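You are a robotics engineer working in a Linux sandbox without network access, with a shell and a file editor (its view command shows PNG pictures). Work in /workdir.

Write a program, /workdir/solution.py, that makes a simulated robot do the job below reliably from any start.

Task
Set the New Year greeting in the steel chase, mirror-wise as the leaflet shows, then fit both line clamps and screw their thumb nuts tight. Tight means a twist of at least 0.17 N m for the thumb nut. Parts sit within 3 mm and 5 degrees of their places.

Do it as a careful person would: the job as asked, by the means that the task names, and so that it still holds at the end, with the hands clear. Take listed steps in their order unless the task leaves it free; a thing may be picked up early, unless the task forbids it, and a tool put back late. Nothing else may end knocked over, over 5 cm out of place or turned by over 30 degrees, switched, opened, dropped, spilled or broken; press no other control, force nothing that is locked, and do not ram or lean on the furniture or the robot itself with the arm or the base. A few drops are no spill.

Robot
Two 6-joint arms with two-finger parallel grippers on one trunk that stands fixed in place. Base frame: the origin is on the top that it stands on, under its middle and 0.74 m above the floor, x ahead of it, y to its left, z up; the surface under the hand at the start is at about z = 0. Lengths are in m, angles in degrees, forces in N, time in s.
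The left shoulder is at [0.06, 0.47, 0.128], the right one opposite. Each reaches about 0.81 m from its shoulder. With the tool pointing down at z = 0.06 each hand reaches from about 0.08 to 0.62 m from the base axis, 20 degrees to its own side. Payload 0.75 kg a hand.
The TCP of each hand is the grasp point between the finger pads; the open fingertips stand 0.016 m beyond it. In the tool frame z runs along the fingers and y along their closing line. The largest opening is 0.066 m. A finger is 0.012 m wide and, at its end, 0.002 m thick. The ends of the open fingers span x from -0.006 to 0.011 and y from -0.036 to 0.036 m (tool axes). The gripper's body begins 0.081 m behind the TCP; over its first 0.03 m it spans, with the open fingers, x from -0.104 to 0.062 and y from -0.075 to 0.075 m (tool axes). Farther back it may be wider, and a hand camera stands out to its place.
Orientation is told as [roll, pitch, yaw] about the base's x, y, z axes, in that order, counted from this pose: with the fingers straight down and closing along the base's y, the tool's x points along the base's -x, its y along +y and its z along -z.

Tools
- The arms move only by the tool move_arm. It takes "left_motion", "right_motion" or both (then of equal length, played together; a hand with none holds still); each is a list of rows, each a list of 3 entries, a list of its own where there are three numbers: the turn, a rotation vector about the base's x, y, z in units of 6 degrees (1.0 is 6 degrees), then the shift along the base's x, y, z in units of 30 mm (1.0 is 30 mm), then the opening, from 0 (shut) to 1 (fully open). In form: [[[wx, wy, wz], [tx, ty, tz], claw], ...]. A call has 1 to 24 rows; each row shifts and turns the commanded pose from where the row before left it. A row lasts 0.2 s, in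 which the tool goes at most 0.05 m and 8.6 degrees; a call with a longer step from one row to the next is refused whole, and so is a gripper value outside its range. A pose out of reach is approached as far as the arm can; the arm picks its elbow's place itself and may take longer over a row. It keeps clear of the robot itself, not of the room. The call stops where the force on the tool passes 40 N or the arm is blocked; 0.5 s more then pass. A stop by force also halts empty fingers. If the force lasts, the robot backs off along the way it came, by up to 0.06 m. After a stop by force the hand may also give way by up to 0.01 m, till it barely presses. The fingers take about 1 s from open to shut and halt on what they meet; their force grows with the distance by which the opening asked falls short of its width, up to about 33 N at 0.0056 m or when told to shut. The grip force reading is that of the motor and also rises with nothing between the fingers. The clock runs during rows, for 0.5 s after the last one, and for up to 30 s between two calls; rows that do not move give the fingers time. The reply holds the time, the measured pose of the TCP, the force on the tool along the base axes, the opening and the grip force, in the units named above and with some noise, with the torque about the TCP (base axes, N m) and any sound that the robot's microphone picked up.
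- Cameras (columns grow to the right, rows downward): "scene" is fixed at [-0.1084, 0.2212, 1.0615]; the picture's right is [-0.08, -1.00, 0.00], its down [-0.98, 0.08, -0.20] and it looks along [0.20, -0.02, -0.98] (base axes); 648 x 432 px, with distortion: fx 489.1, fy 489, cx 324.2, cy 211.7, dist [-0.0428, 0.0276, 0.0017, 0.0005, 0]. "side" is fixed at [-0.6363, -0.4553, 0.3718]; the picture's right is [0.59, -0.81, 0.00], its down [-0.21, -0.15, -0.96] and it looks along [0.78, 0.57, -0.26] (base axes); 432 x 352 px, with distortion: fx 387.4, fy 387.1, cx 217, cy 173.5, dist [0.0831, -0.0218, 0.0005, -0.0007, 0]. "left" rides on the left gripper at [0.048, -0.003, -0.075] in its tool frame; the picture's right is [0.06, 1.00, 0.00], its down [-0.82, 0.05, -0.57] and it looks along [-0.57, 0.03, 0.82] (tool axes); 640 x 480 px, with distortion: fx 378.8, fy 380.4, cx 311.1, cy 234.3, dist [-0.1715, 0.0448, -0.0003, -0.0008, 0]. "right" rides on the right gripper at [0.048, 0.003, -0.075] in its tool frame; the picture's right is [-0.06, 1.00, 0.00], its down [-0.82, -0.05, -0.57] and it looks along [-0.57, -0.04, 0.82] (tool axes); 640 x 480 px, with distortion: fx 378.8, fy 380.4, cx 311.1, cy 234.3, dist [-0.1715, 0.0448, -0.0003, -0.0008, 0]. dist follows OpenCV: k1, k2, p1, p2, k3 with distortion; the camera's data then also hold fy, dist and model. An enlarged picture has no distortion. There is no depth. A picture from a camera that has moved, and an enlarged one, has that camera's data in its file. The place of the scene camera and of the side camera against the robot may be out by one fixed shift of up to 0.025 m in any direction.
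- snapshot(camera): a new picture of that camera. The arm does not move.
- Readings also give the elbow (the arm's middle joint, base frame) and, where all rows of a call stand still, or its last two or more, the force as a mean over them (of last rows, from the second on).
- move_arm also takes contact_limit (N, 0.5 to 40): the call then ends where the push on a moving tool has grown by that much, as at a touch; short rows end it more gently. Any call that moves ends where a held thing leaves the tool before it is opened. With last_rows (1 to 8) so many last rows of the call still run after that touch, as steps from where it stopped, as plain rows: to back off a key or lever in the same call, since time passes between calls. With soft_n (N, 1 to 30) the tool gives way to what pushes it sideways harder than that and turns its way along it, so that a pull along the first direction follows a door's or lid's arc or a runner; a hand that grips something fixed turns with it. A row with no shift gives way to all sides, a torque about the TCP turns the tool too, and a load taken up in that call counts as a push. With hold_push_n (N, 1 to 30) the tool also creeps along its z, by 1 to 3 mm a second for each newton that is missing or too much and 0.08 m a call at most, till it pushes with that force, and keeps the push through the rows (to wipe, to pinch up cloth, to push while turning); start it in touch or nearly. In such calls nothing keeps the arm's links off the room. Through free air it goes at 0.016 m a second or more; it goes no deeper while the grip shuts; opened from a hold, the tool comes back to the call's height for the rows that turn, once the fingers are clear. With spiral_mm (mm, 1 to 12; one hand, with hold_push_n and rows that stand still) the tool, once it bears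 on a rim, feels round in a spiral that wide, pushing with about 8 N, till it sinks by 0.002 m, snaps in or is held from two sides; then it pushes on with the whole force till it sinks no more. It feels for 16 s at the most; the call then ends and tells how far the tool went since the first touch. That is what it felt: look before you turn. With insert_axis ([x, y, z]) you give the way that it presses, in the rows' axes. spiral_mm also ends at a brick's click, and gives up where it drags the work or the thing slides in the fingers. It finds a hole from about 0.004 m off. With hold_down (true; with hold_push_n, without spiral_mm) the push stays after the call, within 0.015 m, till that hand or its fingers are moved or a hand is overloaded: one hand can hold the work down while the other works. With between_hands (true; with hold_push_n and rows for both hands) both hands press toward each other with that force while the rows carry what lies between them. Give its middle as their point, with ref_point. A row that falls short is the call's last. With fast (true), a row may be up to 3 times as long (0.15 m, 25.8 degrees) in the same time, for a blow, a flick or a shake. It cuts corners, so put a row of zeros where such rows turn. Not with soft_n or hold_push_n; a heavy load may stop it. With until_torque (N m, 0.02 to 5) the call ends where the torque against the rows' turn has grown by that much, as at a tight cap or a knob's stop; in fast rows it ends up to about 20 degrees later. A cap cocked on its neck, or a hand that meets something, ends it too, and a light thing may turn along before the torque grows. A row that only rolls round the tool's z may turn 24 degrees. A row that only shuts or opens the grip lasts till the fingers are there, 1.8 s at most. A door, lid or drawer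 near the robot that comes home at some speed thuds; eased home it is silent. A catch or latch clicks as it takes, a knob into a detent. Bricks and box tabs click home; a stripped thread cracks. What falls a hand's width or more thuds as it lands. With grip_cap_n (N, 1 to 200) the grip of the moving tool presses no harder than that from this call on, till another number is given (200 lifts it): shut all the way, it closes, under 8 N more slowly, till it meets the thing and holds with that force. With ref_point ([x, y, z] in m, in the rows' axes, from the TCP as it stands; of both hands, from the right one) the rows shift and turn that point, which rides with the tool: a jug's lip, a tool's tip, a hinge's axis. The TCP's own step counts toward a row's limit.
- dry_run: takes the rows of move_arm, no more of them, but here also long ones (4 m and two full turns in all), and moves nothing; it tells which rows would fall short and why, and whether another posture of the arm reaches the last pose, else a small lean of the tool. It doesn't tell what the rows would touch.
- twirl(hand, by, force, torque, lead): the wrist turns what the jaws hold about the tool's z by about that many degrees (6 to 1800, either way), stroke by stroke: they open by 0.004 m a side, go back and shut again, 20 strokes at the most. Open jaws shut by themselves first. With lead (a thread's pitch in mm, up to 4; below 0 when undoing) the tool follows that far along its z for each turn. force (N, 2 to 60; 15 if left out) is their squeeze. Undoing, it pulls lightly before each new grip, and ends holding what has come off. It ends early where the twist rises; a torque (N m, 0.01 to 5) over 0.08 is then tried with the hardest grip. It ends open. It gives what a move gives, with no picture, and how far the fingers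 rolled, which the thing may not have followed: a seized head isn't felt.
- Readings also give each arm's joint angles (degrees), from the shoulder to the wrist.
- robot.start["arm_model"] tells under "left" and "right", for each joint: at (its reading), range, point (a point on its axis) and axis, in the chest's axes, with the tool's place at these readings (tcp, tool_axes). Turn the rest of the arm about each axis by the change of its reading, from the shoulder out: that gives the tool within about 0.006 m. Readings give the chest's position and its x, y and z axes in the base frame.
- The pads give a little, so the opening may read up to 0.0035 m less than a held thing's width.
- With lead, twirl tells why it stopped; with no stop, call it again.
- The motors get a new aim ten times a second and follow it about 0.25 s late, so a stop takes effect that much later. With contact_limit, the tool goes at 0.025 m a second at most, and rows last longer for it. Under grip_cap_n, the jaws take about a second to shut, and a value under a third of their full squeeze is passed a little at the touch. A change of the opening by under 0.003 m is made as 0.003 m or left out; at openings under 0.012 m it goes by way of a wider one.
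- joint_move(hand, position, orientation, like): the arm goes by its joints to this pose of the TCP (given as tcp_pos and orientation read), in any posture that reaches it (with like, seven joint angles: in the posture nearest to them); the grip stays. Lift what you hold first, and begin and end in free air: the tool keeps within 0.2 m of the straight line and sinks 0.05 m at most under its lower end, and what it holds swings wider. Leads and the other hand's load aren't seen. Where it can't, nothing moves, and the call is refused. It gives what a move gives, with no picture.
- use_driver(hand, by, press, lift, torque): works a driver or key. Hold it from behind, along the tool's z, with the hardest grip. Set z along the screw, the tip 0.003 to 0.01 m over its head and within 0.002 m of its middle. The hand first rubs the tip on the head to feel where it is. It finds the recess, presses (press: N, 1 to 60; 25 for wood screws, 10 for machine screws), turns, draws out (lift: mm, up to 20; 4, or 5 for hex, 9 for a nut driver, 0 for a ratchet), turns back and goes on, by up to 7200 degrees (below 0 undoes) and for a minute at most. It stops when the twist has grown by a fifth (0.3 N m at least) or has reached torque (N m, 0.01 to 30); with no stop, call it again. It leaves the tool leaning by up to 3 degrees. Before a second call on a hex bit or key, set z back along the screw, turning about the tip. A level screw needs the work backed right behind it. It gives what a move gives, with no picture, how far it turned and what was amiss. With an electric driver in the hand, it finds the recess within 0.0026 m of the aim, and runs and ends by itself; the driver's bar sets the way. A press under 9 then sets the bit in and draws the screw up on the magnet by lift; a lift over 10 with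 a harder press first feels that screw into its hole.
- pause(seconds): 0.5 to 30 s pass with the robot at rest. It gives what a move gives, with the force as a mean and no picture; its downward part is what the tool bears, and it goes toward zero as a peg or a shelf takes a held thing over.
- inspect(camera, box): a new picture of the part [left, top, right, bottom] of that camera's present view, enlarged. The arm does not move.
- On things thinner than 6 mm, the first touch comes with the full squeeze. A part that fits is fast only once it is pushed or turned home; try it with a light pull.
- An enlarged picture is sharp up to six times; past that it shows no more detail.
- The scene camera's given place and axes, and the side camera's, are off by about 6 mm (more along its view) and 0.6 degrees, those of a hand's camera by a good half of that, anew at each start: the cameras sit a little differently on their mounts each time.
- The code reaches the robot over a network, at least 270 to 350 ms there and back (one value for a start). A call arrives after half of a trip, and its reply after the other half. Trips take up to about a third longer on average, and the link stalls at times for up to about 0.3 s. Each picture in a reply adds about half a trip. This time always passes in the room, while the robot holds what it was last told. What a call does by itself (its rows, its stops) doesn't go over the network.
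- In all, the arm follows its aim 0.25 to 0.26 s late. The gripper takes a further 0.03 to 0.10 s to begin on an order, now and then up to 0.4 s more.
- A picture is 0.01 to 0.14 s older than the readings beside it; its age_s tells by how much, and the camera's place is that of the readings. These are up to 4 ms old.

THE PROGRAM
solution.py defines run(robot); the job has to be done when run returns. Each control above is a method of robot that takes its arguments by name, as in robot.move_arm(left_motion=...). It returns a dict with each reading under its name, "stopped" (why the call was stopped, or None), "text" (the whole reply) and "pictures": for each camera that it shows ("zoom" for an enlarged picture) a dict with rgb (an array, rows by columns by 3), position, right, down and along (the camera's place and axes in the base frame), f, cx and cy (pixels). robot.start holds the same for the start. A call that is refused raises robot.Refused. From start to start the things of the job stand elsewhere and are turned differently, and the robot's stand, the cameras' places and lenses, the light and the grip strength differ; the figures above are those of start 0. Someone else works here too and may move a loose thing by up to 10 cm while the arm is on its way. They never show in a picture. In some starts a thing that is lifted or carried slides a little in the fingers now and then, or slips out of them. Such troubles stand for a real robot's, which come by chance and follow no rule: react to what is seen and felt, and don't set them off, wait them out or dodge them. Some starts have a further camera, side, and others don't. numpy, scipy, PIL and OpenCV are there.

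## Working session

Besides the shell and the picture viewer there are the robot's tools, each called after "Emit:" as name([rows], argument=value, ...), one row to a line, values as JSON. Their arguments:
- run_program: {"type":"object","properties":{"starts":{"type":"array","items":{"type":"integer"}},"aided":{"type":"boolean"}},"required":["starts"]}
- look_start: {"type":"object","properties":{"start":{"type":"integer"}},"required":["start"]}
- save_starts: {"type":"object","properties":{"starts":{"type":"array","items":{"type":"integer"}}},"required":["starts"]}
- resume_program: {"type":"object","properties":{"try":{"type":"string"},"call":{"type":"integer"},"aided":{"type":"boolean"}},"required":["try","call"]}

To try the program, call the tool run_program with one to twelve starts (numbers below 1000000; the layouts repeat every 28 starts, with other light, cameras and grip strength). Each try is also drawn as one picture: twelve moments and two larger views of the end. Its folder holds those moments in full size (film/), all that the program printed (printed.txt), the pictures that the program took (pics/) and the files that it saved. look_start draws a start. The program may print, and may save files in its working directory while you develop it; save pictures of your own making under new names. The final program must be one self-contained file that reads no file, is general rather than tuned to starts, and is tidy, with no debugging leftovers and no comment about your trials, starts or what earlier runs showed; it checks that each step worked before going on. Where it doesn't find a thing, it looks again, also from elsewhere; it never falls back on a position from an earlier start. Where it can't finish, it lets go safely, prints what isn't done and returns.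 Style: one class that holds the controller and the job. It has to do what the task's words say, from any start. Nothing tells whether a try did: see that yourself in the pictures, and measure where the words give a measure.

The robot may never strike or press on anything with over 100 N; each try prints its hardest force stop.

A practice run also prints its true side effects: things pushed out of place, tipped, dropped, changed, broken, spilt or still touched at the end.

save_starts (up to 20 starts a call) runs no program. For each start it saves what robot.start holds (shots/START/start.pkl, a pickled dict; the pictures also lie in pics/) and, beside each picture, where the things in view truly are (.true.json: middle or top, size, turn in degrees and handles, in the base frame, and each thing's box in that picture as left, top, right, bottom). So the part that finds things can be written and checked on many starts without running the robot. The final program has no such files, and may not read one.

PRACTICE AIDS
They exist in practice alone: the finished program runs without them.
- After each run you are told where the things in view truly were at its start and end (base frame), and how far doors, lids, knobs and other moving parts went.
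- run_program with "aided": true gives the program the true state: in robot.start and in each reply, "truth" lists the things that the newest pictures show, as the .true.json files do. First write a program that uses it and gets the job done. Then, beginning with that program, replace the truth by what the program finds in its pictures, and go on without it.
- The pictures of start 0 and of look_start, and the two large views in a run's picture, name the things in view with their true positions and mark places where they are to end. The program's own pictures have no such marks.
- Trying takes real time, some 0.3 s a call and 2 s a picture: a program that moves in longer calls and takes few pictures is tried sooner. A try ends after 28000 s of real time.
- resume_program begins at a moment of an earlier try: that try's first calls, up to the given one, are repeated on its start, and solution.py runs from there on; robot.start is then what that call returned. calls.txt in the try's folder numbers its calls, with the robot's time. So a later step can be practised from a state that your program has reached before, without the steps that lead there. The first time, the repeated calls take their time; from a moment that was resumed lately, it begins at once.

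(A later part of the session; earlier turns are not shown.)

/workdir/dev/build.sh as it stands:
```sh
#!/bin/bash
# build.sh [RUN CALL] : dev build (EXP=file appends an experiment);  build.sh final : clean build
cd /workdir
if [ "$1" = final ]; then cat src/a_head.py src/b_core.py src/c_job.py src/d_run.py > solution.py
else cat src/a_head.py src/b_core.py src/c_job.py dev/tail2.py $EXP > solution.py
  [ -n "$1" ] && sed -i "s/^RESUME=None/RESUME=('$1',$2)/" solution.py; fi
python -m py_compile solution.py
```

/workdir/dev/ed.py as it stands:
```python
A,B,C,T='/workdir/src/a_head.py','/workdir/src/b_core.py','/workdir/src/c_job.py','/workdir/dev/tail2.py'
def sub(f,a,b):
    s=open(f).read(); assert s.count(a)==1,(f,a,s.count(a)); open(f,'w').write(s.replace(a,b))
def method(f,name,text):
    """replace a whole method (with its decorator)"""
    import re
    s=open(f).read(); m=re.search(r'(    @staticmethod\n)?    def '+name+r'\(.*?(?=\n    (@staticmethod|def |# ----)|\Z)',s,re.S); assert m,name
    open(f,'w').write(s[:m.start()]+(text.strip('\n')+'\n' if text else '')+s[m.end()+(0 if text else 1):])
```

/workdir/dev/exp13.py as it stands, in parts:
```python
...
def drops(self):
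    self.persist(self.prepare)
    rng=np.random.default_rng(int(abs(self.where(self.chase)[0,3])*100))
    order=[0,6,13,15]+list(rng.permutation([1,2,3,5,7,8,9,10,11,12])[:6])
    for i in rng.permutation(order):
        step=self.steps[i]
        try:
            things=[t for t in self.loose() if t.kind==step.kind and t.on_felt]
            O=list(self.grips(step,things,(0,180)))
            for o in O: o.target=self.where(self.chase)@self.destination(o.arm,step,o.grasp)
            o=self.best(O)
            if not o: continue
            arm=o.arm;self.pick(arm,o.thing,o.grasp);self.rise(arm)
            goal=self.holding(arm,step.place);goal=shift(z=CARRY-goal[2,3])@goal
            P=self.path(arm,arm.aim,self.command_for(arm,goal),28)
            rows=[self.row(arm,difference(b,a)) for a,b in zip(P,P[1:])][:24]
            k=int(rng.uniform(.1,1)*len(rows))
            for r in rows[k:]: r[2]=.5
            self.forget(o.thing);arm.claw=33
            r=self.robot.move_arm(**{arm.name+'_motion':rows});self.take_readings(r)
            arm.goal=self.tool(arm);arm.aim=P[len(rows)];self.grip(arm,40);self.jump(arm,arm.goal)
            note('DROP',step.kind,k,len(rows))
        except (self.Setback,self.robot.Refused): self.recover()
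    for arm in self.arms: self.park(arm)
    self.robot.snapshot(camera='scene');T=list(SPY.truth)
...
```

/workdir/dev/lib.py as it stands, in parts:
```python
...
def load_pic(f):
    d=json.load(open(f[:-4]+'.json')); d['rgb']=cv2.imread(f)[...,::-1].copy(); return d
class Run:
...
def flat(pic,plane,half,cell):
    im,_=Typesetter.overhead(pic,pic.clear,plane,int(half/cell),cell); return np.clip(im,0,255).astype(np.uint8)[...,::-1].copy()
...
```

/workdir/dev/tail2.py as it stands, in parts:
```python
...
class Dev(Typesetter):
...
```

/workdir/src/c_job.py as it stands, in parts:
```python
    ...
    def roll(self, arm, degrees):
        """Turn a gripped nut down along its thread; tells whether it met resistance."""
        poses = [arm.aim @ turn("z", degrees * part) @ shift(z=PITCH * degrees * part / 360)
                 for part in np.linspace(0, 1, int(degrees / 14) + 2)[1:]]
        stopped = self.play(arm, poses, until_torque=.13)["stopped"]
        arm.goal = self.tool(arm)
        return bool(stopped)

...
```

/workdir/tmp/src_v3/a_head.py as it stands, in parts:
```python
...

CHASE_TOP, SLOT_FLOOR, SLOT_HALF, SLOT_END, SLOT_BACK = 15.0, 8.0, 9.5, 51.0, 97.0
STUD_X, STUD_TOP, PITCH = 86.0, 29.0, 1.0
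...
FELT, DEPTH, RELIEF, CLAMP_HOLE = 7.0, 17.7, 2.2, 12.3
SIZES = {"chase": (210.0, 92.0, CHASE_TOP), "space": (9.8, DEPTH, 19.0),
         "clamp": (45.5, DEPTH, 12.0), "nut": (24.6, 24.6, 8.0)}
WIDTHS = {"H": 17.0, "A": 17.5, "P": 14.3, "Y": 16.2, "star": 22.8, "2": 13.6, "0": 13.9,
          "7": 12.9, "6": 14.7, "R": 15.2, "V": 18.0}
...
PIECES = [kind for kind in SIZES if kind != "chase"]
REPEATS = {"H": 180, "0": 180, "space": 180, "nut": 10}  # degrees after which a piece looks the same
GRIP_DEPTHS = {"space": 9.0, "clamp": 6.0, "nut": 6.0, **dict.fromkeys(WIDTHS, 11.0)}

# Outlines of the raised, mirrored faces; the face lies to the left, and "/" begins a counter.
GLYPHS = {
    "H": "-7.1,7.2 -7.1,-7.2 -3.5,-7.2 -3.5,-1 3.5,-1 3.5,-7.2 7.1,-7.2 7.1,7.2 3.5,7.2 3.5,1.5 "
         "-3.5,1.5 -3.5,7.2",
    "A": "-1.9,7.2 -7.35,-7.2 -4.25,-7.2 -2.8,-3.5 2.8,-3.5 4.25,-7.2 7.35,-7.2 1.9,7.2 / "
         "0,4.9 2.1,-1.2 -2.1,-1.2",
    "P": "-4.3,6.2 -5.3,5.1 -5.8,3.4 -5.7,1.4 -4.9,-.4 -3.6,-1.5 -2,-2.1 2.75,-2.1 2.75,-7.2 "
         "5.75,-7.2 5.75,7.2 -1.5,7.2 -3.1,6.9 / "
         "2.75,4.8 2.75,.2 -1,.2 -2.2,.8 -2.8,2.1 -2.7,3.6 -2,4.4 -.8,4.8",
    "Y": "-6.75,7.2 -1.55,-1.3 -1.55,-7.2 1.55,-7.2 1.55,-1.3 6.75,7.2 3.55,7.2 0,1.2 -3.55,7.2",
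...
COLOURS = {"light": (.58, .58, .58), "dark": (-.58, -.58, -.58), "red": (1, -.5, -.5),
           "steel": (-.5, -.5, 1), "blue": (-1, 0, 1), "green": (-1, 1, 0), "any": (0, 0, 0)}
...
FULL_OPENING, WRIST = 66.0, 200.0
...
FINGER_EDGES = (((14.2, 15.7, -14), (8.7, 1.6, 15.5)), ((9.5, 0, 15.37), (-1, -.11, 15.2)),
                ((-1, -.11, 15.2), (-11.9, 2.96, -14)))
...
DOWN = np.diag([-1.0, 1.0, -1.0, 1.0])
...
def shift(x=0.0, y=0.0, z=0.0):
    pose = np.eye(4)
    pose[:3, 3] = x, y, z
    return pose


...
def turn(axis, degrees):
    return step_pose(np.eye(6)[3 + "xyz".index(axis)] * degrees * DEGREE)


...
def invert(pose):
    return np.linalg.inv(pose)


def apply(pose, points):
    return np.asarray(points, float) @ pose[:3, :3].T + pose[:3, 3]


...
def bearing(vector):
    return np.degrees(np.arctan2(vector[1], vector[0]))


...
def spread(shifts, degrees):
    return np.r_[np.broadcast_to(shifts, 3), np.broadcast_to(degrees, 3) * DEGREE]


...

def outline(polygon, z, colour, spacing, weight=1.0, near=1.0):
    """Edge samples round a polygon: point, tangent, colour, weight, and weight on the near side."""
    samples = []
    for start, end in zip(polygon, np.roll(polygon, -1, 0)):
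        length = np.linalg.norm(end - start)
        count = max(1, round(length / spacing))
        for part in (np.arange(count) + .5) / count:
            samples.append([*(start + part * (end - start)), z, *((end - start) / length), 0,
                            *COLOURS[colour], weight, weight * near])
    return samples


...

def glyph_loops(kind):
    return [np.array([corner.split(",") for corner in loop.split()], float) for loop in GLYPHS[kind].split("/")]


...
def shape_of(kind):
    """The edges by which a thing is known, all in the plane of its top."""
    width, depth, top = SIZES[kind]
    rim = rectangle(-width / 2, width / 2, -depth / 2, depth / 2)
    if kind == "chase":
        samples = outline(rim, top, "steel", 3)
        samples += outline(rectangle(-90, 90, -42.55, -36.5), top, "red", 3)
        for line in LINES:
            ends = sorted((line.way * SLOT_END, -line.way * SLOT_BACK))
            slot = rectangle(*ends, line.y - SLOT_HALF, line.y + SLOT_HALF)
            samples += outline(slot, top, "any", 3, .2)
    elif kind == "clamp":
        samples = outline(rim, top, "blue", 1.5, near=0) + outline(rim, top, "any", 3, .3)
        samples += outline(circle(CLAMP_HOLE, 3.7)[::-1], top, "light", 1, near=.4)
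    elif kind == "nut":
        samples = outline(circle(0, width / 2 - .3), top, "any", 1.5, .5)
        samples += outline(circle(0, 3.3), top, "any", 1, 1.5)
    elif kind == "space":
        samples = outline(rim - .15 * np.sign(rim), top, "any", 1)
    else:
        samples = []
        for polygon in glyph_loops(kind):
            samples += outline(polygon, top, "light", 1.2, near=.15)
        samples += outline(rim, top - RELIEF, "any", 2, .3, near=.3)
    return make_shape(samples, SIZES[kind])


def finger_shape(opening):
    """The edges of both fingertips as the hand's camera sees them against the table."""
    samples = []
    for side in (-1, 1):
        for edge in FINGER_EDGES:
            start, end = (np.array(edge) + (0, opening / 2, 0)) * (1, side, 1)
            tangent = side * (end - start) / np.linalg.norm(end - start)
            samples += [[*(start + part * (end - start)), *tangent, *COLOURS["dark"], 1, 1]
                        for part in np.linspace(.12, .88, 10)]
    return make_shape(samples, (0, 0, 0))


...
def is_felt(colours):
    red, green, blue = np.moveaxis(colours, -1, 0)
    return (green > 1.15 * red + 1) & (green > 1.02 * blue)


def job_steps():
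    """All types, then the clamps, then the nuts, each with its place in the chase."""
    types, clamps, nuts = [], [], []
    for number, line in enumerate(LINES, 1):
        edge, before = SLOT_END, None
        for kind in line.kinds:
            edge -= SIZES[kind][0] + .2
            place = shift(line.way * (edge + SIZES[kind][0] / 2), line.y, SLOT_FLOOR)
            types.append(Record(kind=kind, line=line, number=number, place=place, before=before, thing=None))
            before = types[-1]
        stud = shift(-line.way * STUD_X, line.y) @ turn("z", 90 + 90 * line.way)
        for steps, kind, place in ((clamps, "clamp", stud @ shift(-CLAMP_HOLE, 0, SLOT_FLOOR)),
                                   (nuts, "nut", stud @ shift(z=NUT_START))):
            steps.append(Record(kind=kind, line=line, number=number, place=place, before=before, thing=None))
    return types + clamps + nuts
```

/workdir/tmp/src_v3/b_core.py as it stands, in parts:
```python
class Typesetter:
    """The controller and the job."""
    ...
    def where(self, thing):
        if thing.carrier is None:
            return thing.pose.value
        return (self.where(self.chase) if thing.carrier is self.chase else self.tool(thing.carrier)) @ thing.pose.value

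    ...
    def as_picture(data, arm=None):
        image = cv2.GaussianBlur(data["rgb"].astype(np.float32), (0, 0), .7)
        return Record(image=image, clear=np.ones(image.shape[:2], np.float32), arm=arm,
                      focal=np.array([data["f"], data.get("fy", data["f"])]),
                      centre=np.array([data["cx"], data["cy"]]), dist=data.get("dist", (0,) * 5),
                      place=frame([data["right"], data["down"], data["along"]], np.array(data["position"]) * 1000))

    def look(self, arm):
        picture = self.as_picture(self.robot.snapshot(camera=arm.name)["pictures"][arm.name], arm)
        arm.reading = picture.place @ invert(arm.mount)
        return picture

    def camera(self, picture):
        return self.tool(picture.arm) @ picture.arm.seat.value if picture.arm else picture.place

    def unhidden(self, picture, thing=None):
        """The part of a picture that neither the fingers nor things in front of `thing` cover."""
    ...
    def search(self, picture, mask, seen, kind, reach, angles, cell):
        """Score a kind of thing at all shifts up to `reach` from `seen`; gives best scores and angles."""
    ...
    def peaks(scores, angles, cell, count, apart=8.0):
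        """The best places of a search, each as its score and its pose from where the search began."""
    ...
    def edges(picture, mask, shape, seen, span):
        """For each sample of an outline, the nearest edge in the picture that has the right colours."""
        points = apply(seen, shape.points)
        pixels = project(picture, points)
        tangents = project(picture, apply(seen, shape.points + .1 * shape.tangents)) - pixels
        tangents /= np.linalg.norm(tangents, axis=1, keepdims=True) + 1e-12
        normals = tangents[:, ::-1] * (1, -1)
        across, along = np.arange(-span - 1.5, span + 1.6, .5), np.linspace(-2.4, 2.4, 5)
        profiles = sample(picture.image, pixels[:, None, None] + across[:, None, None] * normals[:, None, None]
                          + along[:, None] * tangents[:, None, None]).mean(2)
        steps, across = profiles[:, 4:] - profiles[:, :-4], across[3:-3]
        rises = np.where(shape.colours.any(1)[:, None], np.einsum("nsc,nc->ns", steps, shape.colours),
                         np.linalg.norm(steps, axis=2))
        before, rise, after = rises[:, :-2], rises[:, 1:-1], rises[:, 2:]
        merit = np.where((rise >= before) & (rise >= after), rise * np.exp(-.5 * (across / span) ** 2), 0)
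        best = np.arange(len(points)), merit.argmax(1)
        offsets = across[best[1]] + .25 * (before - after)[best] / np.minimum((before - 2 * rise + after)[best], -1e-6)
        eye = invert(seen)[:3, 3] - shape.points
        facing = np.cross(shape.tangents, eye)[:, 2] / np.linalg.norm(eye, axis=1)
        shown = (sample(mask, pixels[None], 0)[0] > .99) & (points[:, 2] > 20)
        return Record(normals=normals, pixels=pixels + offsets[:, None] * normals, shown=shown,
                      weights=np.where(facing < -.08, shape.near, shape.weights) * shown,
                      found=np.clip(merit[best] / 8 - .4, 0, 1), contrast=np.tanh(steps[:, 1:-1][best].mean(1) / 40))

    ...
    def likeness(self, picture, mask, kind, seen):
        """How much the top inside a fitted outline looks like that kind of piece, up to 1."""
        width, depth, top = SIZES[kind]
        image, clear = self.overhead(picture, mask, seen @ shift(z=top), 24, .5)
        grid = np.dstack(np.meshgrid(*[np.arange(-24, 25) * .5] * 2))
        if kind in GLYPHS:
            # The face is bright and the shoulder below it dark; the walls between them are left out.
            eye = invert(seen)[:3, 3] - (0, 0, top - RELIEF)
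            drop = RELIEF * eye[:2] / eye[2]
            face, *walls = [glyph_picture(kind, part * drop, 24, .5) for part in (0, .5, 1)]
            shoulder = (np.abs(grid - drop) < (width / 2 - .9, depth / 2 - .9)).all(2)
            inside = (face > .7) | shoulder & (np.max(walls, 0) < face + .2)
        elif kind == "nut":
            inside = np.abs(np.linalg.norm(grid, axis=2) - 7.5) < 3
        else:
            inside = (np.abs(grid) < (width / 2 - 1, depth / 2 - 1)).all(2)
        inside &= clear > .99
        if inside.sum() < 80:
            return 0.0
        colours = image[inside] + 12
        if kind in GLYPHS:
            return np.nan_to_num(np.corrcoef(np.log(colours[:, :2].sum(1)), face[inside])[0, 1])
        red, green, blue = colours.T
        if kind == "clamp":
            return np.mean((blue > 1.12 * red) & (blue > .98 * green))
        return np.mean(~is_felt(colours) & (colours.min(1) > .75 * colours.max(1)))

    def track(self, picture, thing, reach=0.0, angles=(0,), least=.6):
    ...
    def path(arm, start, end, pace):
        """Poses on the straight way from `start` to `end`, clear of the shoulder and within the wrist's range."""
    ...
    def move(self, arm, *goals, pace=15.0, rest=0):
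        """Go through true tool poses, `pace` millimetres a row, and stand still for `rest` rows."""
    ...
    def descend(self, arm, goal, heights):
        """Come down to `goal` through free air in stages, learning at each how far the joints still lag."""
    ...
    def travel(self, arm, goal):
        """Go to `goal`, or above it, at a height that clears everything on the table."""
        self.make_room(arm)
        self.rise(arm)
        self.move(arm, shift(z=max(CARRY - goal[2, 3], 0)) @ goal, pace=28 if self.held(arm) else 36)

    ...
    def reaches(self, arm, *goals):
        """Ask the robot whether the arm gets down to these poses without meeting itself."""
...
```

View /workdir/tmp/m.png

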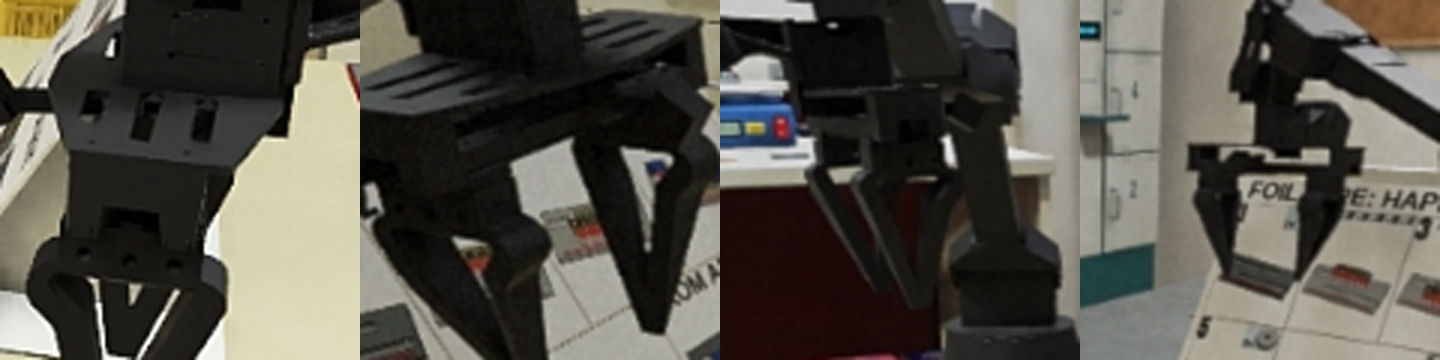

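```bash
cd /workdir && python - <<'E'
exec(open('dev/ed.py').read())
sub(A,'CHASE_TOP, SLOT_FLOOR, SLOT_HALF, SLOT_END, SLOT_BACK = 15.0,','CHASE_TOP, SLOT_FLOOR, SLOT_HALF, SLOT_END, SLOT_BACK = 16.0,')
sub(A,'''GRIP_DEPTHS = {"space": 9.0, "clamp": 6.0, "nut": 6.0, **dict.fromkeys(WIDTHS, 11.0)}
''','''GRIP_DEPTHS = {"space": 9.0, "clamp": 6.0, "nut": 6.0, **dict.fromkeys(WIDTHS, 11.0)}

# A piece that has fallen over is taken for a plain box; its x lies along what was its height.
FALLEN = {}
for piece in PIECES:
    wide, deep, high = np.subtract(SIZES[piece], (0, 0, .8 * RELIEF * (piece in WIDTHS)))
    for lying, box in (("back", (high, wide, deep)), ("side", (high, deep, wide)), ("face", SIZES[piece])):
        if piece in WIDTHS or lying == "back" or lying == "side" and piece == "space":
            name = f"{piece} on its {lying}"
            FALLEN[name], SIZES[name], REPEATS[name], GRIP_DEPTHS[name] = piece, box, 180, box[2] / 2 + 1
''')
s=open(A).read()
a=s.index('def outline(');b=s.index('def glyph_loops')
s=s[:a]+'''def edge(start, end, outward, colour, spacing, far, near):
    """Samples along an edge: point, tangent, the normal of its wall, colour, and weights as that faces away or not."""
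    along = np.subtract(end, start)
    count = max(1, round(np.linalg.norm(along) / spacing))
    return [[*(start + part * along), *(along / np.linalg.norm(along)), *outward, *COLOURS[colour], far, near]
            for part in (np.arange(count) + .5) / count]


def sides(polygon):
    for start, end in zip(polygon, np.roll(polygon, -1, 0)):
        yield start, end, np.cross([*(end - start), 0], (0, 0, 1)) / np.linalg.norm(end - start)


def outline(polygon, z, colour, spacing, weight=1.0, near=1.0):
    return [point for start, end, outward in sides(polygon)
            for point in edge((*start, z), (*end, z), outward, colour, spacing, weight, weight * near)]


def make_shape(samples, size):
    samples = np.array(samples)
    return Record(points=samples[:, :3], tangents=samples[:, 3:6], outward=samples[:, 6:9], colours=samples[:, 9:12],
                  weights=samples[:, 12], near=samples[:, 13], size=np.array(size))


'''+s[b:]
open(A,'w').write(s)
sub(A,'''    elif kind == "space":
        samples = outline(rim - .15 * np.sign(rim), top, "any", 1)
''','''    elif kind == "space":
        samples = outline(rim - .15 * np.sign(rim), top, "any", 1)
    elif kind in FALLEN:
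        samples = outline(rim, top, "any", 1.2)
        for start, end, outward in sides(rim):
            for ends in (((*start, 0), (*end, 0)), ((*start, 0), (*start, top)), ((*end, 0), (*end, top))):
                samples += edge(*ends, outward, "any", 1.5, 0, .7)
''')
sub(A,'"""The edges by which a thing is known, all in the plane of its top."""','"""The edges by which a thing is known; a search goes by those in the plane of its top."""')
sub(A,'''        for edge in FINGER_EDGES:
            start, end = (np.array(edge) + (0, opening / 2, 0)) * (1, side, 1)
            tangent = side * (end - start) / np.linalg.norm(end - start)
            samples += [[*(start + part * (end - start)), *tangent, *COLOURS["dark"], 1, 1]
                        for part in np.linspace(.12, .88, 10)]
''','''        for ends in FINGER_EDGES:
            start, end = ((np.array(ends) + (0, opening / 2, 0)) * (1, side, 1))[::side]
            samples += edge(start, end, (0, 0, 0), "dark", np.linalg.norm(end - start) / 12, 1, 1)[1:-1]
''')
sub(A,'''def job_steps():''','''def has_colour(piece, colours):
    red, green, blue = colours.T
    if piece == "clamp":
        return (blue > 1.12 * red) & (blue > .98 * green)
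    if piece in WIDTHS:
        return (blue < .55 * green) & (red > .95 * green)
    return ~is_felt(colours) & (colours.min(1) > .75 * colours.max(1))


def job_steps():''')
sub(B,'''        red, green, blue = colours.T
        if kind == "clamp":
            return np.mean((blue > 1.12 * red) & (blue > .98 * green))
        return np.mean(~is_felt(colours) & (colours.min(1) > .75 * colours.max(1)))
''','''        return np.mean(has_colour(FALLEN.get(kind, kind), colours))
''')
sub(B,'''facing = np.cross(shape.tangents, eye)[:, 2] / np.linalg.norm(eye, axis=1)''','''facing = (shape.outward * eye).sum(1) / np.linalg.norm(eye, axis=1)''')
sub(B,'np.where(facing < -.08,','np.where(facing > .08,')
E
cat > dev/lump1.py <<'E'
import sys;sys.path.insert(0,'/workdir/dev')
from lib import *
V=pickle.load(open('tmp/views.pkl','rb'))
def job_for(v):
    J=Typesetter.__new__(Typesetter);J.shapes=SH;J.things=[]
    J.chase=Record(kind='chase',size=np.array(SIZES['chase']),pose=Record(value=v['cam']['chase']),carrier=None)
    arm=Record(opening=v['cam']['op'],seat=Record(value=v['cam']['seat']))
    J.tool=lambda a:v['cam']['tool']
    return J,Typesetter.as_picture(load_pic(v['file']),arm)
SH={k:shape_of(k) for k in SIZES}
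def cands(J,pic,centre,reach,piece):
    mask,origin=J.unhidden(pic),invert(J.camera(pic))@shift(*centre[:2],FELT)
    prior,out=np.diag(spread((2,2,3),(8,8,6))**2),[]
    for kind in [k for k in FALLEN if FALLEN[k]==piece]:
        for score,place in J.peaks(*J.search(pic,mask,origin,kind,reach,range(0,180,10),1.0),1.0,8):
            if score<.35: break
            fit=J.fit(pic,mask,SH[kind],origin@place,origin@place,prior,(6,4,3,2,2))
            out.append(Record(kind=kind,score=score,fit=fit,like=J.likeness(pic,mask,kind,fit.seen),pose=J.camera(pic)@fit.seen))
    return out
if __name__=='__main__':
    res=[]
    for v in V:
        J,pic=job_for(v);out=cands(J,pic,v['centre'],90 if v['h']>100 else 30,v['kind'])
        cam=J.camera(pic)[:3,3]
        for c in out:
            m=apply(c.pose,(0,0,SIZES[c.kind][2]/2));m=cam+(m-cam)*(v['p'][2]-cam[2])/(m[2]-cam[2]);c.d=np.linalg.norm(m-v['p'])
        res.append(out)
    pickle.dump(res,open('tmp/cands.pkl','wb'))
E
time python dev/lump1.py; cat > dev/lump2.py <<'E'
import sys;sys.path.insert(0,'/workdir/dev')
from lib import *
V=pickle.load(open('tmp/views.pkl','rb'));res=pickle.load(open('tmp/cands.pkl','rb'));last=None
for v,out in zip(V,res):
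    if v['tilt']<5 or v['tilt']>170: continue
    key=(v['s'],tuple(v['p']))
    if key!=last: print(f"\n{v['s']:2} {v['kind']:5} {v['tilt']:.0f} z{v['p'][2]:2.0f}",end='')
    last=key;g=[c for c in out if c.d<7]
    if not g: print(' | none                   ',end='');continue
    c=max(g,key=lambda c:c.fit.share)
    print(f" | {c.kind[-4:]} {c.score:.2f} {c.fit.share:.2f} {c.like:.1f} t{np.degrees(np.arccos(c.pose[2,2])):2.0f}",end='')
E
python dev/lump2.py
```

```text
 0 H     90 z 9 | side 0.70 0.94 0.7 t 2 | back 0.80 0.78 1.0 t 1 | side 0.68 0.93 0.5 t 1
 0 Y     90 z24 | side 0.86 0.90 0.7 t 1 | side 0.87 0.82 1.0 t 1 | side 0.88 0.73 0.4 t 4
 0 space 90 z 5 | side 0.50 0.89 1.0 t 2 | side 0.84 0.76 1.0 t 1 | side 0.69 0.73 1.0 t 4
 0 star  90 z11 | side 0.77 0.96 1.0 t 0 | side 0.72 0.94 1.0 t 1 | back 0.60 0.58 1.0 t 7
 0 7     90 z 7 | side 0.69 0.85 1.0 t 1 | side 0.67 0.78 1.0 t 2 | side 0.67 0.84 1.0 t 2
 0 star  90 z 9 | back 0.76 0.79 1.0 t14 | side 0.70 0.91 1.0 t 8 | side 0.81 0.83 0.2 t 8
 1 space 90 z12 | side 0.88 0.96 1.0 t 1 | side 0.88 0.90 1.0 t 1 | side 0.81 0.69 1.0 t 9
 1 A     90 z 9 | side 0.84 0.89 1.0 t 0 | side 0.82 0.93 1.0 t 0 | side 0.74 0.88 0.0 t 3
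 1 space 90 z10 | side 0.61 0.52 0.9 t 9 | side 0.50 0.56 1.0 t 9 | side 0.80 0.93 1.0 t 6
 1 2     90 z14 | back 0.41 0.95 1.0 t 3 | face 0.84 0.77 1.0 t11 | side 0.74 0.75 1.0 t 5
 1 2     90 z 7 | side 0.74 0.80 1.0 t 6 | side 0.75 0.94 1.0 t 2 | side 0.68 0.76 1.0 t 3
 1 star  90 z 9 | side 0.82 0.68 1.0 t 6 | back 0.74 0.82 1.0 t 1 | back 0.72 0.95 0.0 t 8
 4 A     90 z 9 | side 0.70 0.94 1.0 t 3 | back 0.65 0.97 0.7 t 1 | back 0.70 0.77 1.0 t 4
 4 2     90 z16 | back 0.85 0.90 0.7 t 1 | back 0.85 0.99 1.0 t 1 | side 0.65 0.97 1.0 t14
 4 7     90 z 9 | back 0.73 0.78 1.0 t 3 | back 0.70 0.89 1.0 t 1 | back 0.69 0.80 1.0 t 1
 6 clamp 90 z16 | back 0.88 0.88 1.0 t 1 | back 0.89 0.86 1.0 t 1 | back 0.84 0.92 1.0 t 1
 6 star  90 z 9 | back 0.69 0.95 1.0 t 2 | back 0.66 0.82 1.0 t 3 | side 0.88 0.94 1.0 t 8
20 A     90 z 9 | back 0.70 0.93 0.1 t 1 | back 0.75 0.95 1.0 t 1 | back 0.70 0.99 0.2 t 1
20 Y     63 z14 | back 0.49 0.73 0.7 t 6 | back 0.66 0.59 0.8 t 7 | side 0.78 0.71 1.0 t11
20 space 90 z 9 | back 0.74 0.85 1.0 t 3 | back 0.77 0.88 1.0 t 2 | back 0.73 0.65 1.0 t 4
20 clamp 90 z 9 | back 0.86 0.70 1.0 t 5 | back 0.87 0.77 1.0 t 0 | back 0.86 0.91 1.0 t 0
54 space 90 z12 | side 0.88 0.93 1.0 t 2 | side 0.90 0.95 1.0 t 2 | side 0.90 0.87 1.0 t 2
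54 H     90 z20 | none                    | none                    | face 0.37 0.39 0.0 t 1
54 Y     90 z 8 | side 0.71 0.89 1.0 t 3 | side 0.77 0.91 1.0 t 1 | side 0.77 0.84 1.0 t 2
54 star  90 z 9 | back 0.72 0.96 1.0 t 1 | side 0.79 1.00 1.0 t 8 | back 0.81 0.99 1.0 t 2
54 2     58 z14 | none                    | none                    | none                   
54 0     90 z14 | side 0.64 0.80 1.0 t 9 | side 0.73 0.76 1.0 t 2 | side 0.86 0.88 1.0 t 2
real	0m42.849s
user	0m42.746s
sys	0m0.192s
```

```bash
cd /workdir && cat > dev/exp14.py <<'E'
# adds a plumb view to the drop harness
def plumb(self,arm,p,h=62):
    for swing in (0,60,-60,120,-120):
        g=shift(*p[:2],h)@turn('z',bearing(p[:2]-arm.shoulder[:2])+swing)@turn('y',20)@DOWN
        g[:2,3]+=p[:2]-(g@arm.seat.value)[:2,3]
        if self.reaches(arm,g):
            arm.claw=FULL_OPENING;self.travel(arm,g);self.descend(arm,g,[0]);self.move(arm,g,rest=1);return self.look(arm)
_view=Typesetter.view
def view(self,arm,p,h=105.0,tw=0.0):
    if h==75 and tw==80:
        return plumb(self,arm,p+np.random.default_rng(SPY.n).normal(0,2,2))
    return _view(self,arm,p,h,tw)
Dev.view=view
E
sed -i 's/rng=np.random.default_rng(int(abs(self.where(self.chase)\[0,3\])\*100))/rng=np.random.default_rng(int(abs(self.where(self.chase)[0,3])*100));note("POST",self.robot.dry_run(left_motion=[self.row(self.arms[0],difference(shift(0,30,80)@turn("z",-90)@DOWN,self.arms[0].aim))])["text"][:300])/; s/order=\[0,6,13,15\]+list(rng.permutation(\[1,2,3,5,7,8,9,10,11,12\])\[:6\])/order=[0,6,13,14]+list(rng.permutation([1,2,3,5,7,8,9,10,11,12])[:5])/; s/k=int(rng.uniform(.1,1)/k=int(rng.uniform(.25,1)/' dev/exp13.py; EXP="dev/exp13.py dev/exp14.py" dev/build.sh
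```

```text
(no output)
```

Emit:
run_program(starts=[1,10,31,37,38,53], aided=true)

```text
start 1: the program ran to its end; ended at 417 s after 313 calls; force stops 0; side effects: none; picture: runs/027_start1/film.png
truly, at the start (base frame, m): steel type chase middle [0.221, -0.006, 0.015], turned -119.0 degrees; blank spacer middle [0.211, -0.186, 0.017], turned -86.0 degrees; letter h type middle [0.177, 0.324, 0.019], turned -66.0 degrees; letter a type middle [0.107, 0.235, 0.019], turned -66.0 degrees; letter p type middle [0.161, -0.19, 0.019], turned -86.0 degrees; letter p type middle [0.04, 0.262, 0.019], turned -66.0 degrees; letter y type middle [0.174, 0.208, 0.019], turned -66.0 degrees; blank spacer middle [0.083, 0.167, 0.017], turned -66.0 degrees; line clamp middle [0.207, 0.256, 0.013], turned -66.0 degrees; star type middle [0.165, -0.242, 0.019], turned -86.0 degrees; figure two type middle [0.215, -0.238, 0.019], turned -86.0 degrees; figure nought type middle [0.119, -0.297, 0.019], turned -86.0 degrees; figure two type middle [0.061, 0.215, 0.019], turned -66.0 degrees; figure seven type middle [0.111, -0.193, 0.019], turned -86.0 degrees; star type middle [0.085, 0.283, 0.019], turned -66.0 degrees; line clamp middle [0.263, -0.21, 0.013], turned -86.0 degrees
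truly, at the end (base frame, m): steel type chase middle [0.221, -0.006, 0.015], turned -119.0 degrees; blank spacer middle [0.209, -0.186, 0.017], turned -86.0 degrees; letter h type middle [0.196, 0.086, 0.009], turned 58.0 degrees; letter a type middle [0.042, 0.045, 0.009], turned 146.0 degrees; letter p type middle [0.161, -0.19, 0.019], turned -86.0 degrees; letter p type middle [0.04, 0.262, 0.019], turned -66.0 degrees; letter y type middle [0.174, 0.208, 0.019], turned -66.0 degrees; blank spacer middle [0.152, 0.087, 0.005], turned -97.0 degrees; line clamp middle [0.303, 0.164, 0.006], turned -9.0 degrees; star type middle [0.146, -0.132, 0.009], turned -65.0 degrees; figure two type middle [0.25, -0.192, 0.016], turned -86.0 degrees; figure nought type middle [0.119, -0.297, 0.019], turned -86.0 degrees; figure two type middle [0.164, 0.064, 0.012], turned -107.0 degrees; figure seven type middle [0.111, -0.193, 0.019], turned -86.0 degrees; star type middle [0.085, 0.283, 0.019], turned -66.0 degrees; line clamp middle [0.247, -0.139, 0.014], turned -113.0 degrees
worst [306.7 177.  161. ]
cpu 37 setbacks ['90:the space is not where it was', '223:the left arm fell short']

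start 10: the program ran to its end; ended at 391 s after 309 calls; force stops 0; side effects: none; picture: runs/027_start10/film.png
truly, at the start (base frame, m): steel type chase middle [0.129, 0.009, 0.015], turned -80.0 degrees; blank spacer middle [0.2, -0.188, 0.017], turned -103.0 degrees; letter h type middle [0.185, 0.326, 0.019], turned -90.0 degrees; letter a type middle [0.085, 0.274, 0.019], turned -90.0 degrees; letter p type middle [0.151, -0.177, 0.019], turned -103.0 degrees; letter p type middle [0.035, 0.326, 0.019], turned -90.0 degrees; letter y type middle [0.135, 0.222, 0.019], turned -90.0 degrees; blank spacer middle [0.035, 0.222, 0.017], turned -90.0 degrees; line clamp middle [0.185, 0.251, 0.013], turned -90.0 degrees; star type middle [0.139, -0.227, 0.019], turned -103.0 degrees; figure two type middle [0.188, -0.239, 0.019], turned -103.0 degrees; figure nought type middle [0.078, -0.267, 0.019], turned -103.0 degrees; figure two type middle [0.035, 0.274, 0.019], turned -90.0 degrees; figure seven type middle [0.102, -0.165, 0.019], turned -103.0 degrees; star type middle [0.085, 0.326, 0.019], turned -90.0 degrees; line clamp middle [0.242, -0.227, 0.013], turned -103.0 degrees
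truly, at the end (base frame, m): steel type chase middle [0.129, 0.009, 0.015], turned -80.0 degrees; blank spacer middle [0.113, -0.029, 0.017], turned 11.0 degrees; letter h type middle [0.124, 0.013, 0.025], turned 6.0 degrees; letter a type middle [0.113, 0.161, 0.012], turned -87.0 degrees; letter p type middle [0.151, -0.177, 0.019], turned -103.0 degrees; letter p type middle [0.035, 0.326, 0.019], turned -90.0 degrees; letter y type middle [0.128, 0.136, 0.009], turned -52.0 degrees; blank spacer middle [0.035, 0.222, 0.017], turned -90.0 degrees; line clamp middle [0.18, 0.173, 0.023], turned -173.0 degrees; star type middle [0.139, -0.227, 0.019], turned -103.0 degrees; figure two type middle [0.236, -0.248, 0.019], turned -103.0 degrees; figure nought type middle [0.078, -0.267, 0.019], turned -103.0 degrees; figure two type middle [0.099, 0.092, 0.023], turned 23.0 degrees; figure seven type middle [0.102, -0.07, 0.028], turned -92.0 degrees; star type middle [0.085, 0.326, 0.019], turned -90.0 degrees; line clamp middle [0.219, -0.193, 0.013], turned -98.0 degrees
worst [273.7 103.  123. ]
cpu 33 setbacks []

start 31: the program ran to its end; ended at 417 s after 314 calls; force stops 0; side effects: none; picture: runs/027_start31/film.png
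truly, at the start (base frame, m): steel type chase middle [0.147, 0.036, 0.015], turned -85.0 degrees; blank spacer middle [0.101, -0.17, 0.017], turned -67.0 degrees; letter h type middle [0.268, 0.331, 0.019], turned -90.0 degrees; letter a type middle [0.168, 0.278, 0.019], turned -90.0 degrees; letter p type middle [0.054, -0.189, 0.019], turned -67.0 degrees; letter p type middle [0.118, 0.33, 0.019], turned -90.0 degrees; letter y type middle [0.219, 0.226, 0.019], turned -90.0 degrees; blank spacer middle [0.119, 0.226, 0.017], turned -90.0 degrees; line clamp middle [0.269, 0.256, 0.013], turned -90.0 degrees; star type middle [0.075, -0.237, 0.019], turned -67.0 degrees; figure two type middle [0.121, -0.218, 0.019], turned -67.0 degrees; figure nought type middle [0.049, -0.304, 0.019], turned -67.0 degrees; figure two type middle [0.118, 0.278, 0.019], turned -90.0 degrees; figure seven type middle [0.008, -0.208, 0.019], turned -67.0 degrees; star type middle [0.168, 0.33, 0.019], turned -90.0 degrees; line clamp middle [0.157, -0.176, 0.013], turned -67.0 degrees
truly, at the end (base frame, m): steel type chase middle [0.147, 0.036, 0.015], turned -85.0 degrees; blank spacer middle [0.126, -0.059, 0.026], turned 10.0 degrees; letter h type middle [0.268, 0.331, 0.019], turned -90.0 degrees; letter a type middle [0.168, 0.278, 0.019], turned -90.0 degrees; letter p type middle [0.054, -0.189, 0.019], turned -67.0 degrees; letter p type middle [0.118, 0.33, 0.019], turned -90.0 degrees; letter y type middle [0.219, 0.226, 0.019], turned -90.0 degrees; blank spacer middle [0.119, 0.226, 0.017], turned -90.0 degrees; line clamp middle [0.225, 0.169, 0.009], turned -176.0 degrees; star type middle [0.099, -0.098, 0.011], turned -57.0 degrees; figure two type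 middle [0.168, 0.007, 0.022], turned -70.0 degrees; figure nought type middle [0.072, -0.098, 0.007], turned 132.0 degrees; figure two type middle [0.104, 0.154, 0.007], turned 144.0 degrees; figure seven type middle [0.008, -0.208, 0.019], turned -67.0 degrees; star type middle [0.188, 0.173, 0.009], turned -116.0 degrees; line clamp middle [0.151, -0.13, 0.016], turned -74.0 degrees
worst [339.6 143.  118. ]
cpu 34 setbacks []

start 37: the program ran to its end; ended at 451 s after 325 calls; force stops 0; side effects: none; picture: runs/027_start37/film.png
truly, at the start (base frame, m): steel type chase middle [0.159, 0.067, 0.015], turned -124.0 degrees; blank spacer middle [0.247, -0.156, 0.017], turned -95.0 degrees; letter h type middle [0.327, 0.37, 0.019], turned -90.0 degrees; letter a type middle [0.227, 0.319, 0.019], turned -90.0 degrees; letter p type middle [0.197, -0.151, 0.019], turned -95.0 degrees; letter p type middle [0.177, 0.371, 0.019], turned -90.0 degrees; letter y type middle [0.276, 0.267, 0.019], turned -90.0 degrees; blank spacer middle [0.176, 0.267, 0.017], turned -90.0 degrees; line clamp middle [0.326, 0.296, 0.013], turned -90.0 degrees; star type middle [0.193, -0.203, 0.019], turned -95.0 degrees; figure two type middle [0.243, -0.208, 0.019], turned -95.0 degrees; figure nought type middle [0.138, -0.251, 0.019], turned -95.0 degrees; figure two type middle [0.177, 0.319, 0.019], turned -90.0 degrees; figure seven type middle [0.148, -0.147, 0.019], turned -95.0 degrees; star type middle [0.227, 0.371, 0.019], turned -90.0 degrees; line clamp middle [0.295, -0.188, 0.013], turned -95.0 degrees
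truly, at the end (base frame, m): steel type chase middle [0.159, 0.067, 0.015], turned -124.0 degrees; blank spacer middle [0.186, -0.099, 0.005], turned 167.0 degrees; letter h type middle [0.221, 0.195, 0.012], turned 172.0 degrees; letter a type middle [0.227, 0.319, 0.019], turned -90.0 degrees; letter p type middle [0.145, -0.149, 0.019], turned -92.0 degrees; letter p type middle [0.177, 0.371, 0.019], turned -90.0 degrees; letter y type middle [0.276, 0.267, 0.019], turned -90.0 degrees; blank spacer middle [0.168, 0.26, 0.017], turned -99.0 degrees; line clamp middle [0.326, 0.266, 0.013], turned -100.0 degrees; star type middle [0.193, -0.203, 0.019], turned -95.0 degrees; figure two type middle [0.243, -0.208, 0.019], turned -95.0 degrees; figure nought type middle [0.138, -0.251, 0.019], turned -95.0 degrees; figure two type middle [0.033, 0.248, 0.007], turned -30.0 degrees; figure seven type middle [0.188, 0.032, 0.023], turned -49.0 degrees; star type middle [0.193, 0.266, 0.019], turned 27.0 degrees; line clamp middle [0.2, -0.021, 0.006], turned -146.0 degrees
worst [324.7 158.  180. ]
cpu 38 setbacks ['86:the space is not where it was', '120:the P is not where it was']

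start 38: the program ran to its end; ended at 403 s after 312 calls; force stops 0; side effects: none; picture: runs/027_start38/film.png
truly, at the start (base frame, m): steel type chase middle [0.129, 0.009, 0.015], turned -80.0 degrees; blank spacer middle [0.2, -0.188, 0.017], turned -103.0 degrees; letter h type middle [0.185, 0.326, 0.019], turned -90.0 degrees; letter a type middle [0.085, 0.274, 0.019], turned -90.0 degrees; letter p type middle [0.151, -0.177, 0.019], turned -103.0 degrees; letter p type middle [0.035, 0.326, 0.019], turned -90.0 degrees; letter y type middle [0.135, 0.222, 0.019], turned -90.0 degrees; blank spacer middle [0.035, 0.222, 0.017], turned -90.0 degrees; line clamp middle [0.185, 0.251, 0.013], turned -90.0 degrees; star type middle [0.139, -0.227, 0.019], turned -103.0 degrees; figure two type middle [0.188, -0.239, 0.019], turned -103.0 degrees; figure nought type middle [0.078, -0.267, 0.019], turned -103.0 degrees; figure two type middle [0.035, 0.274, 0.019], turned -90.0 degrees; figure seven type middle [0.102, -0.165, 0.019], turned -103.0 degrees; star type middle [0.085, 0.326, 0.019], turned -90.0 degrees; line clamp middle [0.242, -0.227, 0.013], turned -103.0 degrees
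truly, at the end (base frame, m): steel type chase middle [0.129, 0.009, 0.015], turned -80.0 degrees; blank spacer middle [0.204, -0.142, 0.009], turned 176.0 degrees; letter h type middle [0.156, -0.057, 0.025], turned -7.0 degrees; letter a type middle [0.085, 0.274, 0.019], turned -90.0 degrees; letter p type middle [0.226, -0.014, 0.009], turned -103.0 degrees; letter p type middle [0.035, 0.326, 0.019], turned -90.0 degrees; letter y type middle [0.134, 0.146, 0.008], turned -112.0 degrees; blank spacer middle [0.035, 0.222, 0.017], turned -90.0 degrees; line clamp middle [0.23, 0.131, 0.006], turned 98.0 degrees; star type middle [0.13, -0.159, 0.019], turned -97.0 degrees; figure two type middle [0.188, -0.239, 0.019], turned -103.0 degrees; figure nought type middle [0.078, -0.267, 0.019], turned -103.0 degrees; figure two type middle [0.035, 0.274, 0.019], turned -90.0 degrees; figure seven type middle [0.151, -0.009, 0.02], turned -170.0 degrees; star type middle [0.085, 0.326, 0.019], turned -90.0 degrees; line clamp middle [0.214, -0.193, 0.013], turned -103.0 degrees
worst [284.1 104.  120. ]
cpu 36 setbacks []

start 53: the program ran to its end; ended at 386 s after 292 calls; force stops 0; side effects: none; picture: runs/027_start53/film.png
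truly, at the start (base frame, m): steel type chase middle [0.16, -0.021, 0.015], turned -114.0 degrees; blank spacer middle [0.196, -0.196, 0.017], turned -91.0 degrees; letter h type middle [0.213, 0.285, 0.019], turned -102.0 degrees; letter a type middle [0.105, 0.255, 0.019], turned -102.0 degrees; letter p type middle [0.146, -0.195, 0.019], turned -91.0 degrees; letter p type middle [0.067, 0.316, 0.019], turned -102.0 degrees; letter y type middle [0.143, 0.193, 0.019], turned -102.0 degrees; blank spacer middle [0.045, 0.214, 0.017], turned -102.0 degrees; line clamp middle [0.198, 0.211, 0.013], turned -102.0 degrees; star type middle [0.145, -0.247, 0.019], turned -91.0 degrees; figure two type middle [0.195, -0.248, 0.019], turned -91.0 degrees; figure nought type middle [0.094, -0.298, 0.019], turned -91.0 degrees; figure two type middle [0.056, 0.265, 0.019], turned -102.0 degrees; figure seven type middle [0.096, -0.194, 0.019], turned -91.0 degrees; star type middle [0.115, 0.305, 0.019], turned -102.0 degrees; line clamp middle [0.245, -0.224, 0.013], turned -91.0 degrees
truly, at the end (base frame, m): steel type chase middle [0.16, -0.021, 0.015], turned -114.0 degrees; blank spacer middle [0.187, -0.141, 0.005], turned -54.0 degrees; letter h type middle [0.213, 0.285, 0.019], turned -102.0 degrees; letter a type middle [0.148, 0.105, 0.009], turned -130.0 degrees; letter p type middle [0.146, -0.195, 0.019], turned -91.0 degrees; letter p type middle [0.067, 0.316, 0.019], turned -102.0 degrees; letter y type middle [0.179, 0.054, 0.028], turned -109.0 degrees; blank spacer middle [0.081, 0.088, 0.005], turned -23.0 degrees; line clamp middle [0.186, 0.124, 0.009], turned -5.0 degrees; star type middle [0.146, -0.246, 0.019], turned -91.0 degrees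; figure two type middle [0.195, -0.248, 0.019], turned -91.0 degrees; figure nought type middle [0.094, -0.298, 0.019], turned -91.0 degrees; figure two type middle [0.088, 0.125, 0.012], turned -106.0 degrees; figure seven type middle [0.096, -0.194, 0.019], turned -91.0 degrees; star type middle [0.115, 0.305, 0.019], turned -102.0 degrees; line clamp middle [0.2, -0.174, 0.016], turned -101.0 degrees
worst [347.2  91.   90. ]
cpu 34 setbacks ['83:the star slipped out']
```

```bash
cd /workdir && grep -h POST runs/027_start1/notes.txt | cut -c1-330; cat > dev/views.py <<'E'
import sys,re;sys.path.insert(0,'/workdir/dev')
from lib import *
V=[]
for d in sorted(glob.glob('runs/02[67]_start*')):
    R=Run(d[5:]);k=0
    for m in re.finditer(r'\[(\d+) \d+s\] VIEW (\S+) (\S+) (\S+) (\S+) (\S+) (\S+) (\S+) (\d+)',open(R.d+'/notes.txt').read()):
        c=int(m[1]);cam=[f for f in R.fits if f['call']==c and f['kind']=='camera'][0]
        V.append(dict(run=d[5:],s=d[7]+'/'+d[14:],call=c,file=R.files[c],kind=m[2],p=np.array(m.group(3,4,5),float),tilt=float(m[6]),centre=np.array(m.group(7,8),float),h=int(m[9]),cam=cam,plumb=cam['tool'][2,2]>-.97,truth=R.L['truths'][c]))
pickle.dump(V,open('tmp/views.pkl','wb'))
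E
python dev/views.py; python - <<'E'
import sys;sys.path.insert(0,'dev')
from lib import *
V=pickle.load(open('tmp/views.pkl','rb'));ims=[]
for v in V:
    if v['plumb'] and 5<v['tilt']<175:
        p=Typesetter.as_picture(load_pic(v['file']))
        im=flat(p,invert(v['cam']['tool']@v['cam']['seat'])@shift(*v['p'][:2],v['p'][2]+8),30,.44)[::-1].copy()
        cv2.putText(im,f"{v['s']} {v['kind']} {v['tilt']:.0f}",(2,12),0,.42,(255,0,255),1);ims.append(im)
print(len(ims))
while len(ims)%11: ims.append(ims[0]*0)
cv2.imwrite('tmp/m.png',np.vstack([np.hstack(ims[i:i+11]) for i in range(0,len(ims),11)]))
E
```

```text
[73 104s] POST left hand would fall short: row 1 (row 1: the arm would meet the robot's body; short by 0.029 m and 5.0 degrees; no clear posture reaches the last pose from here)
31
```

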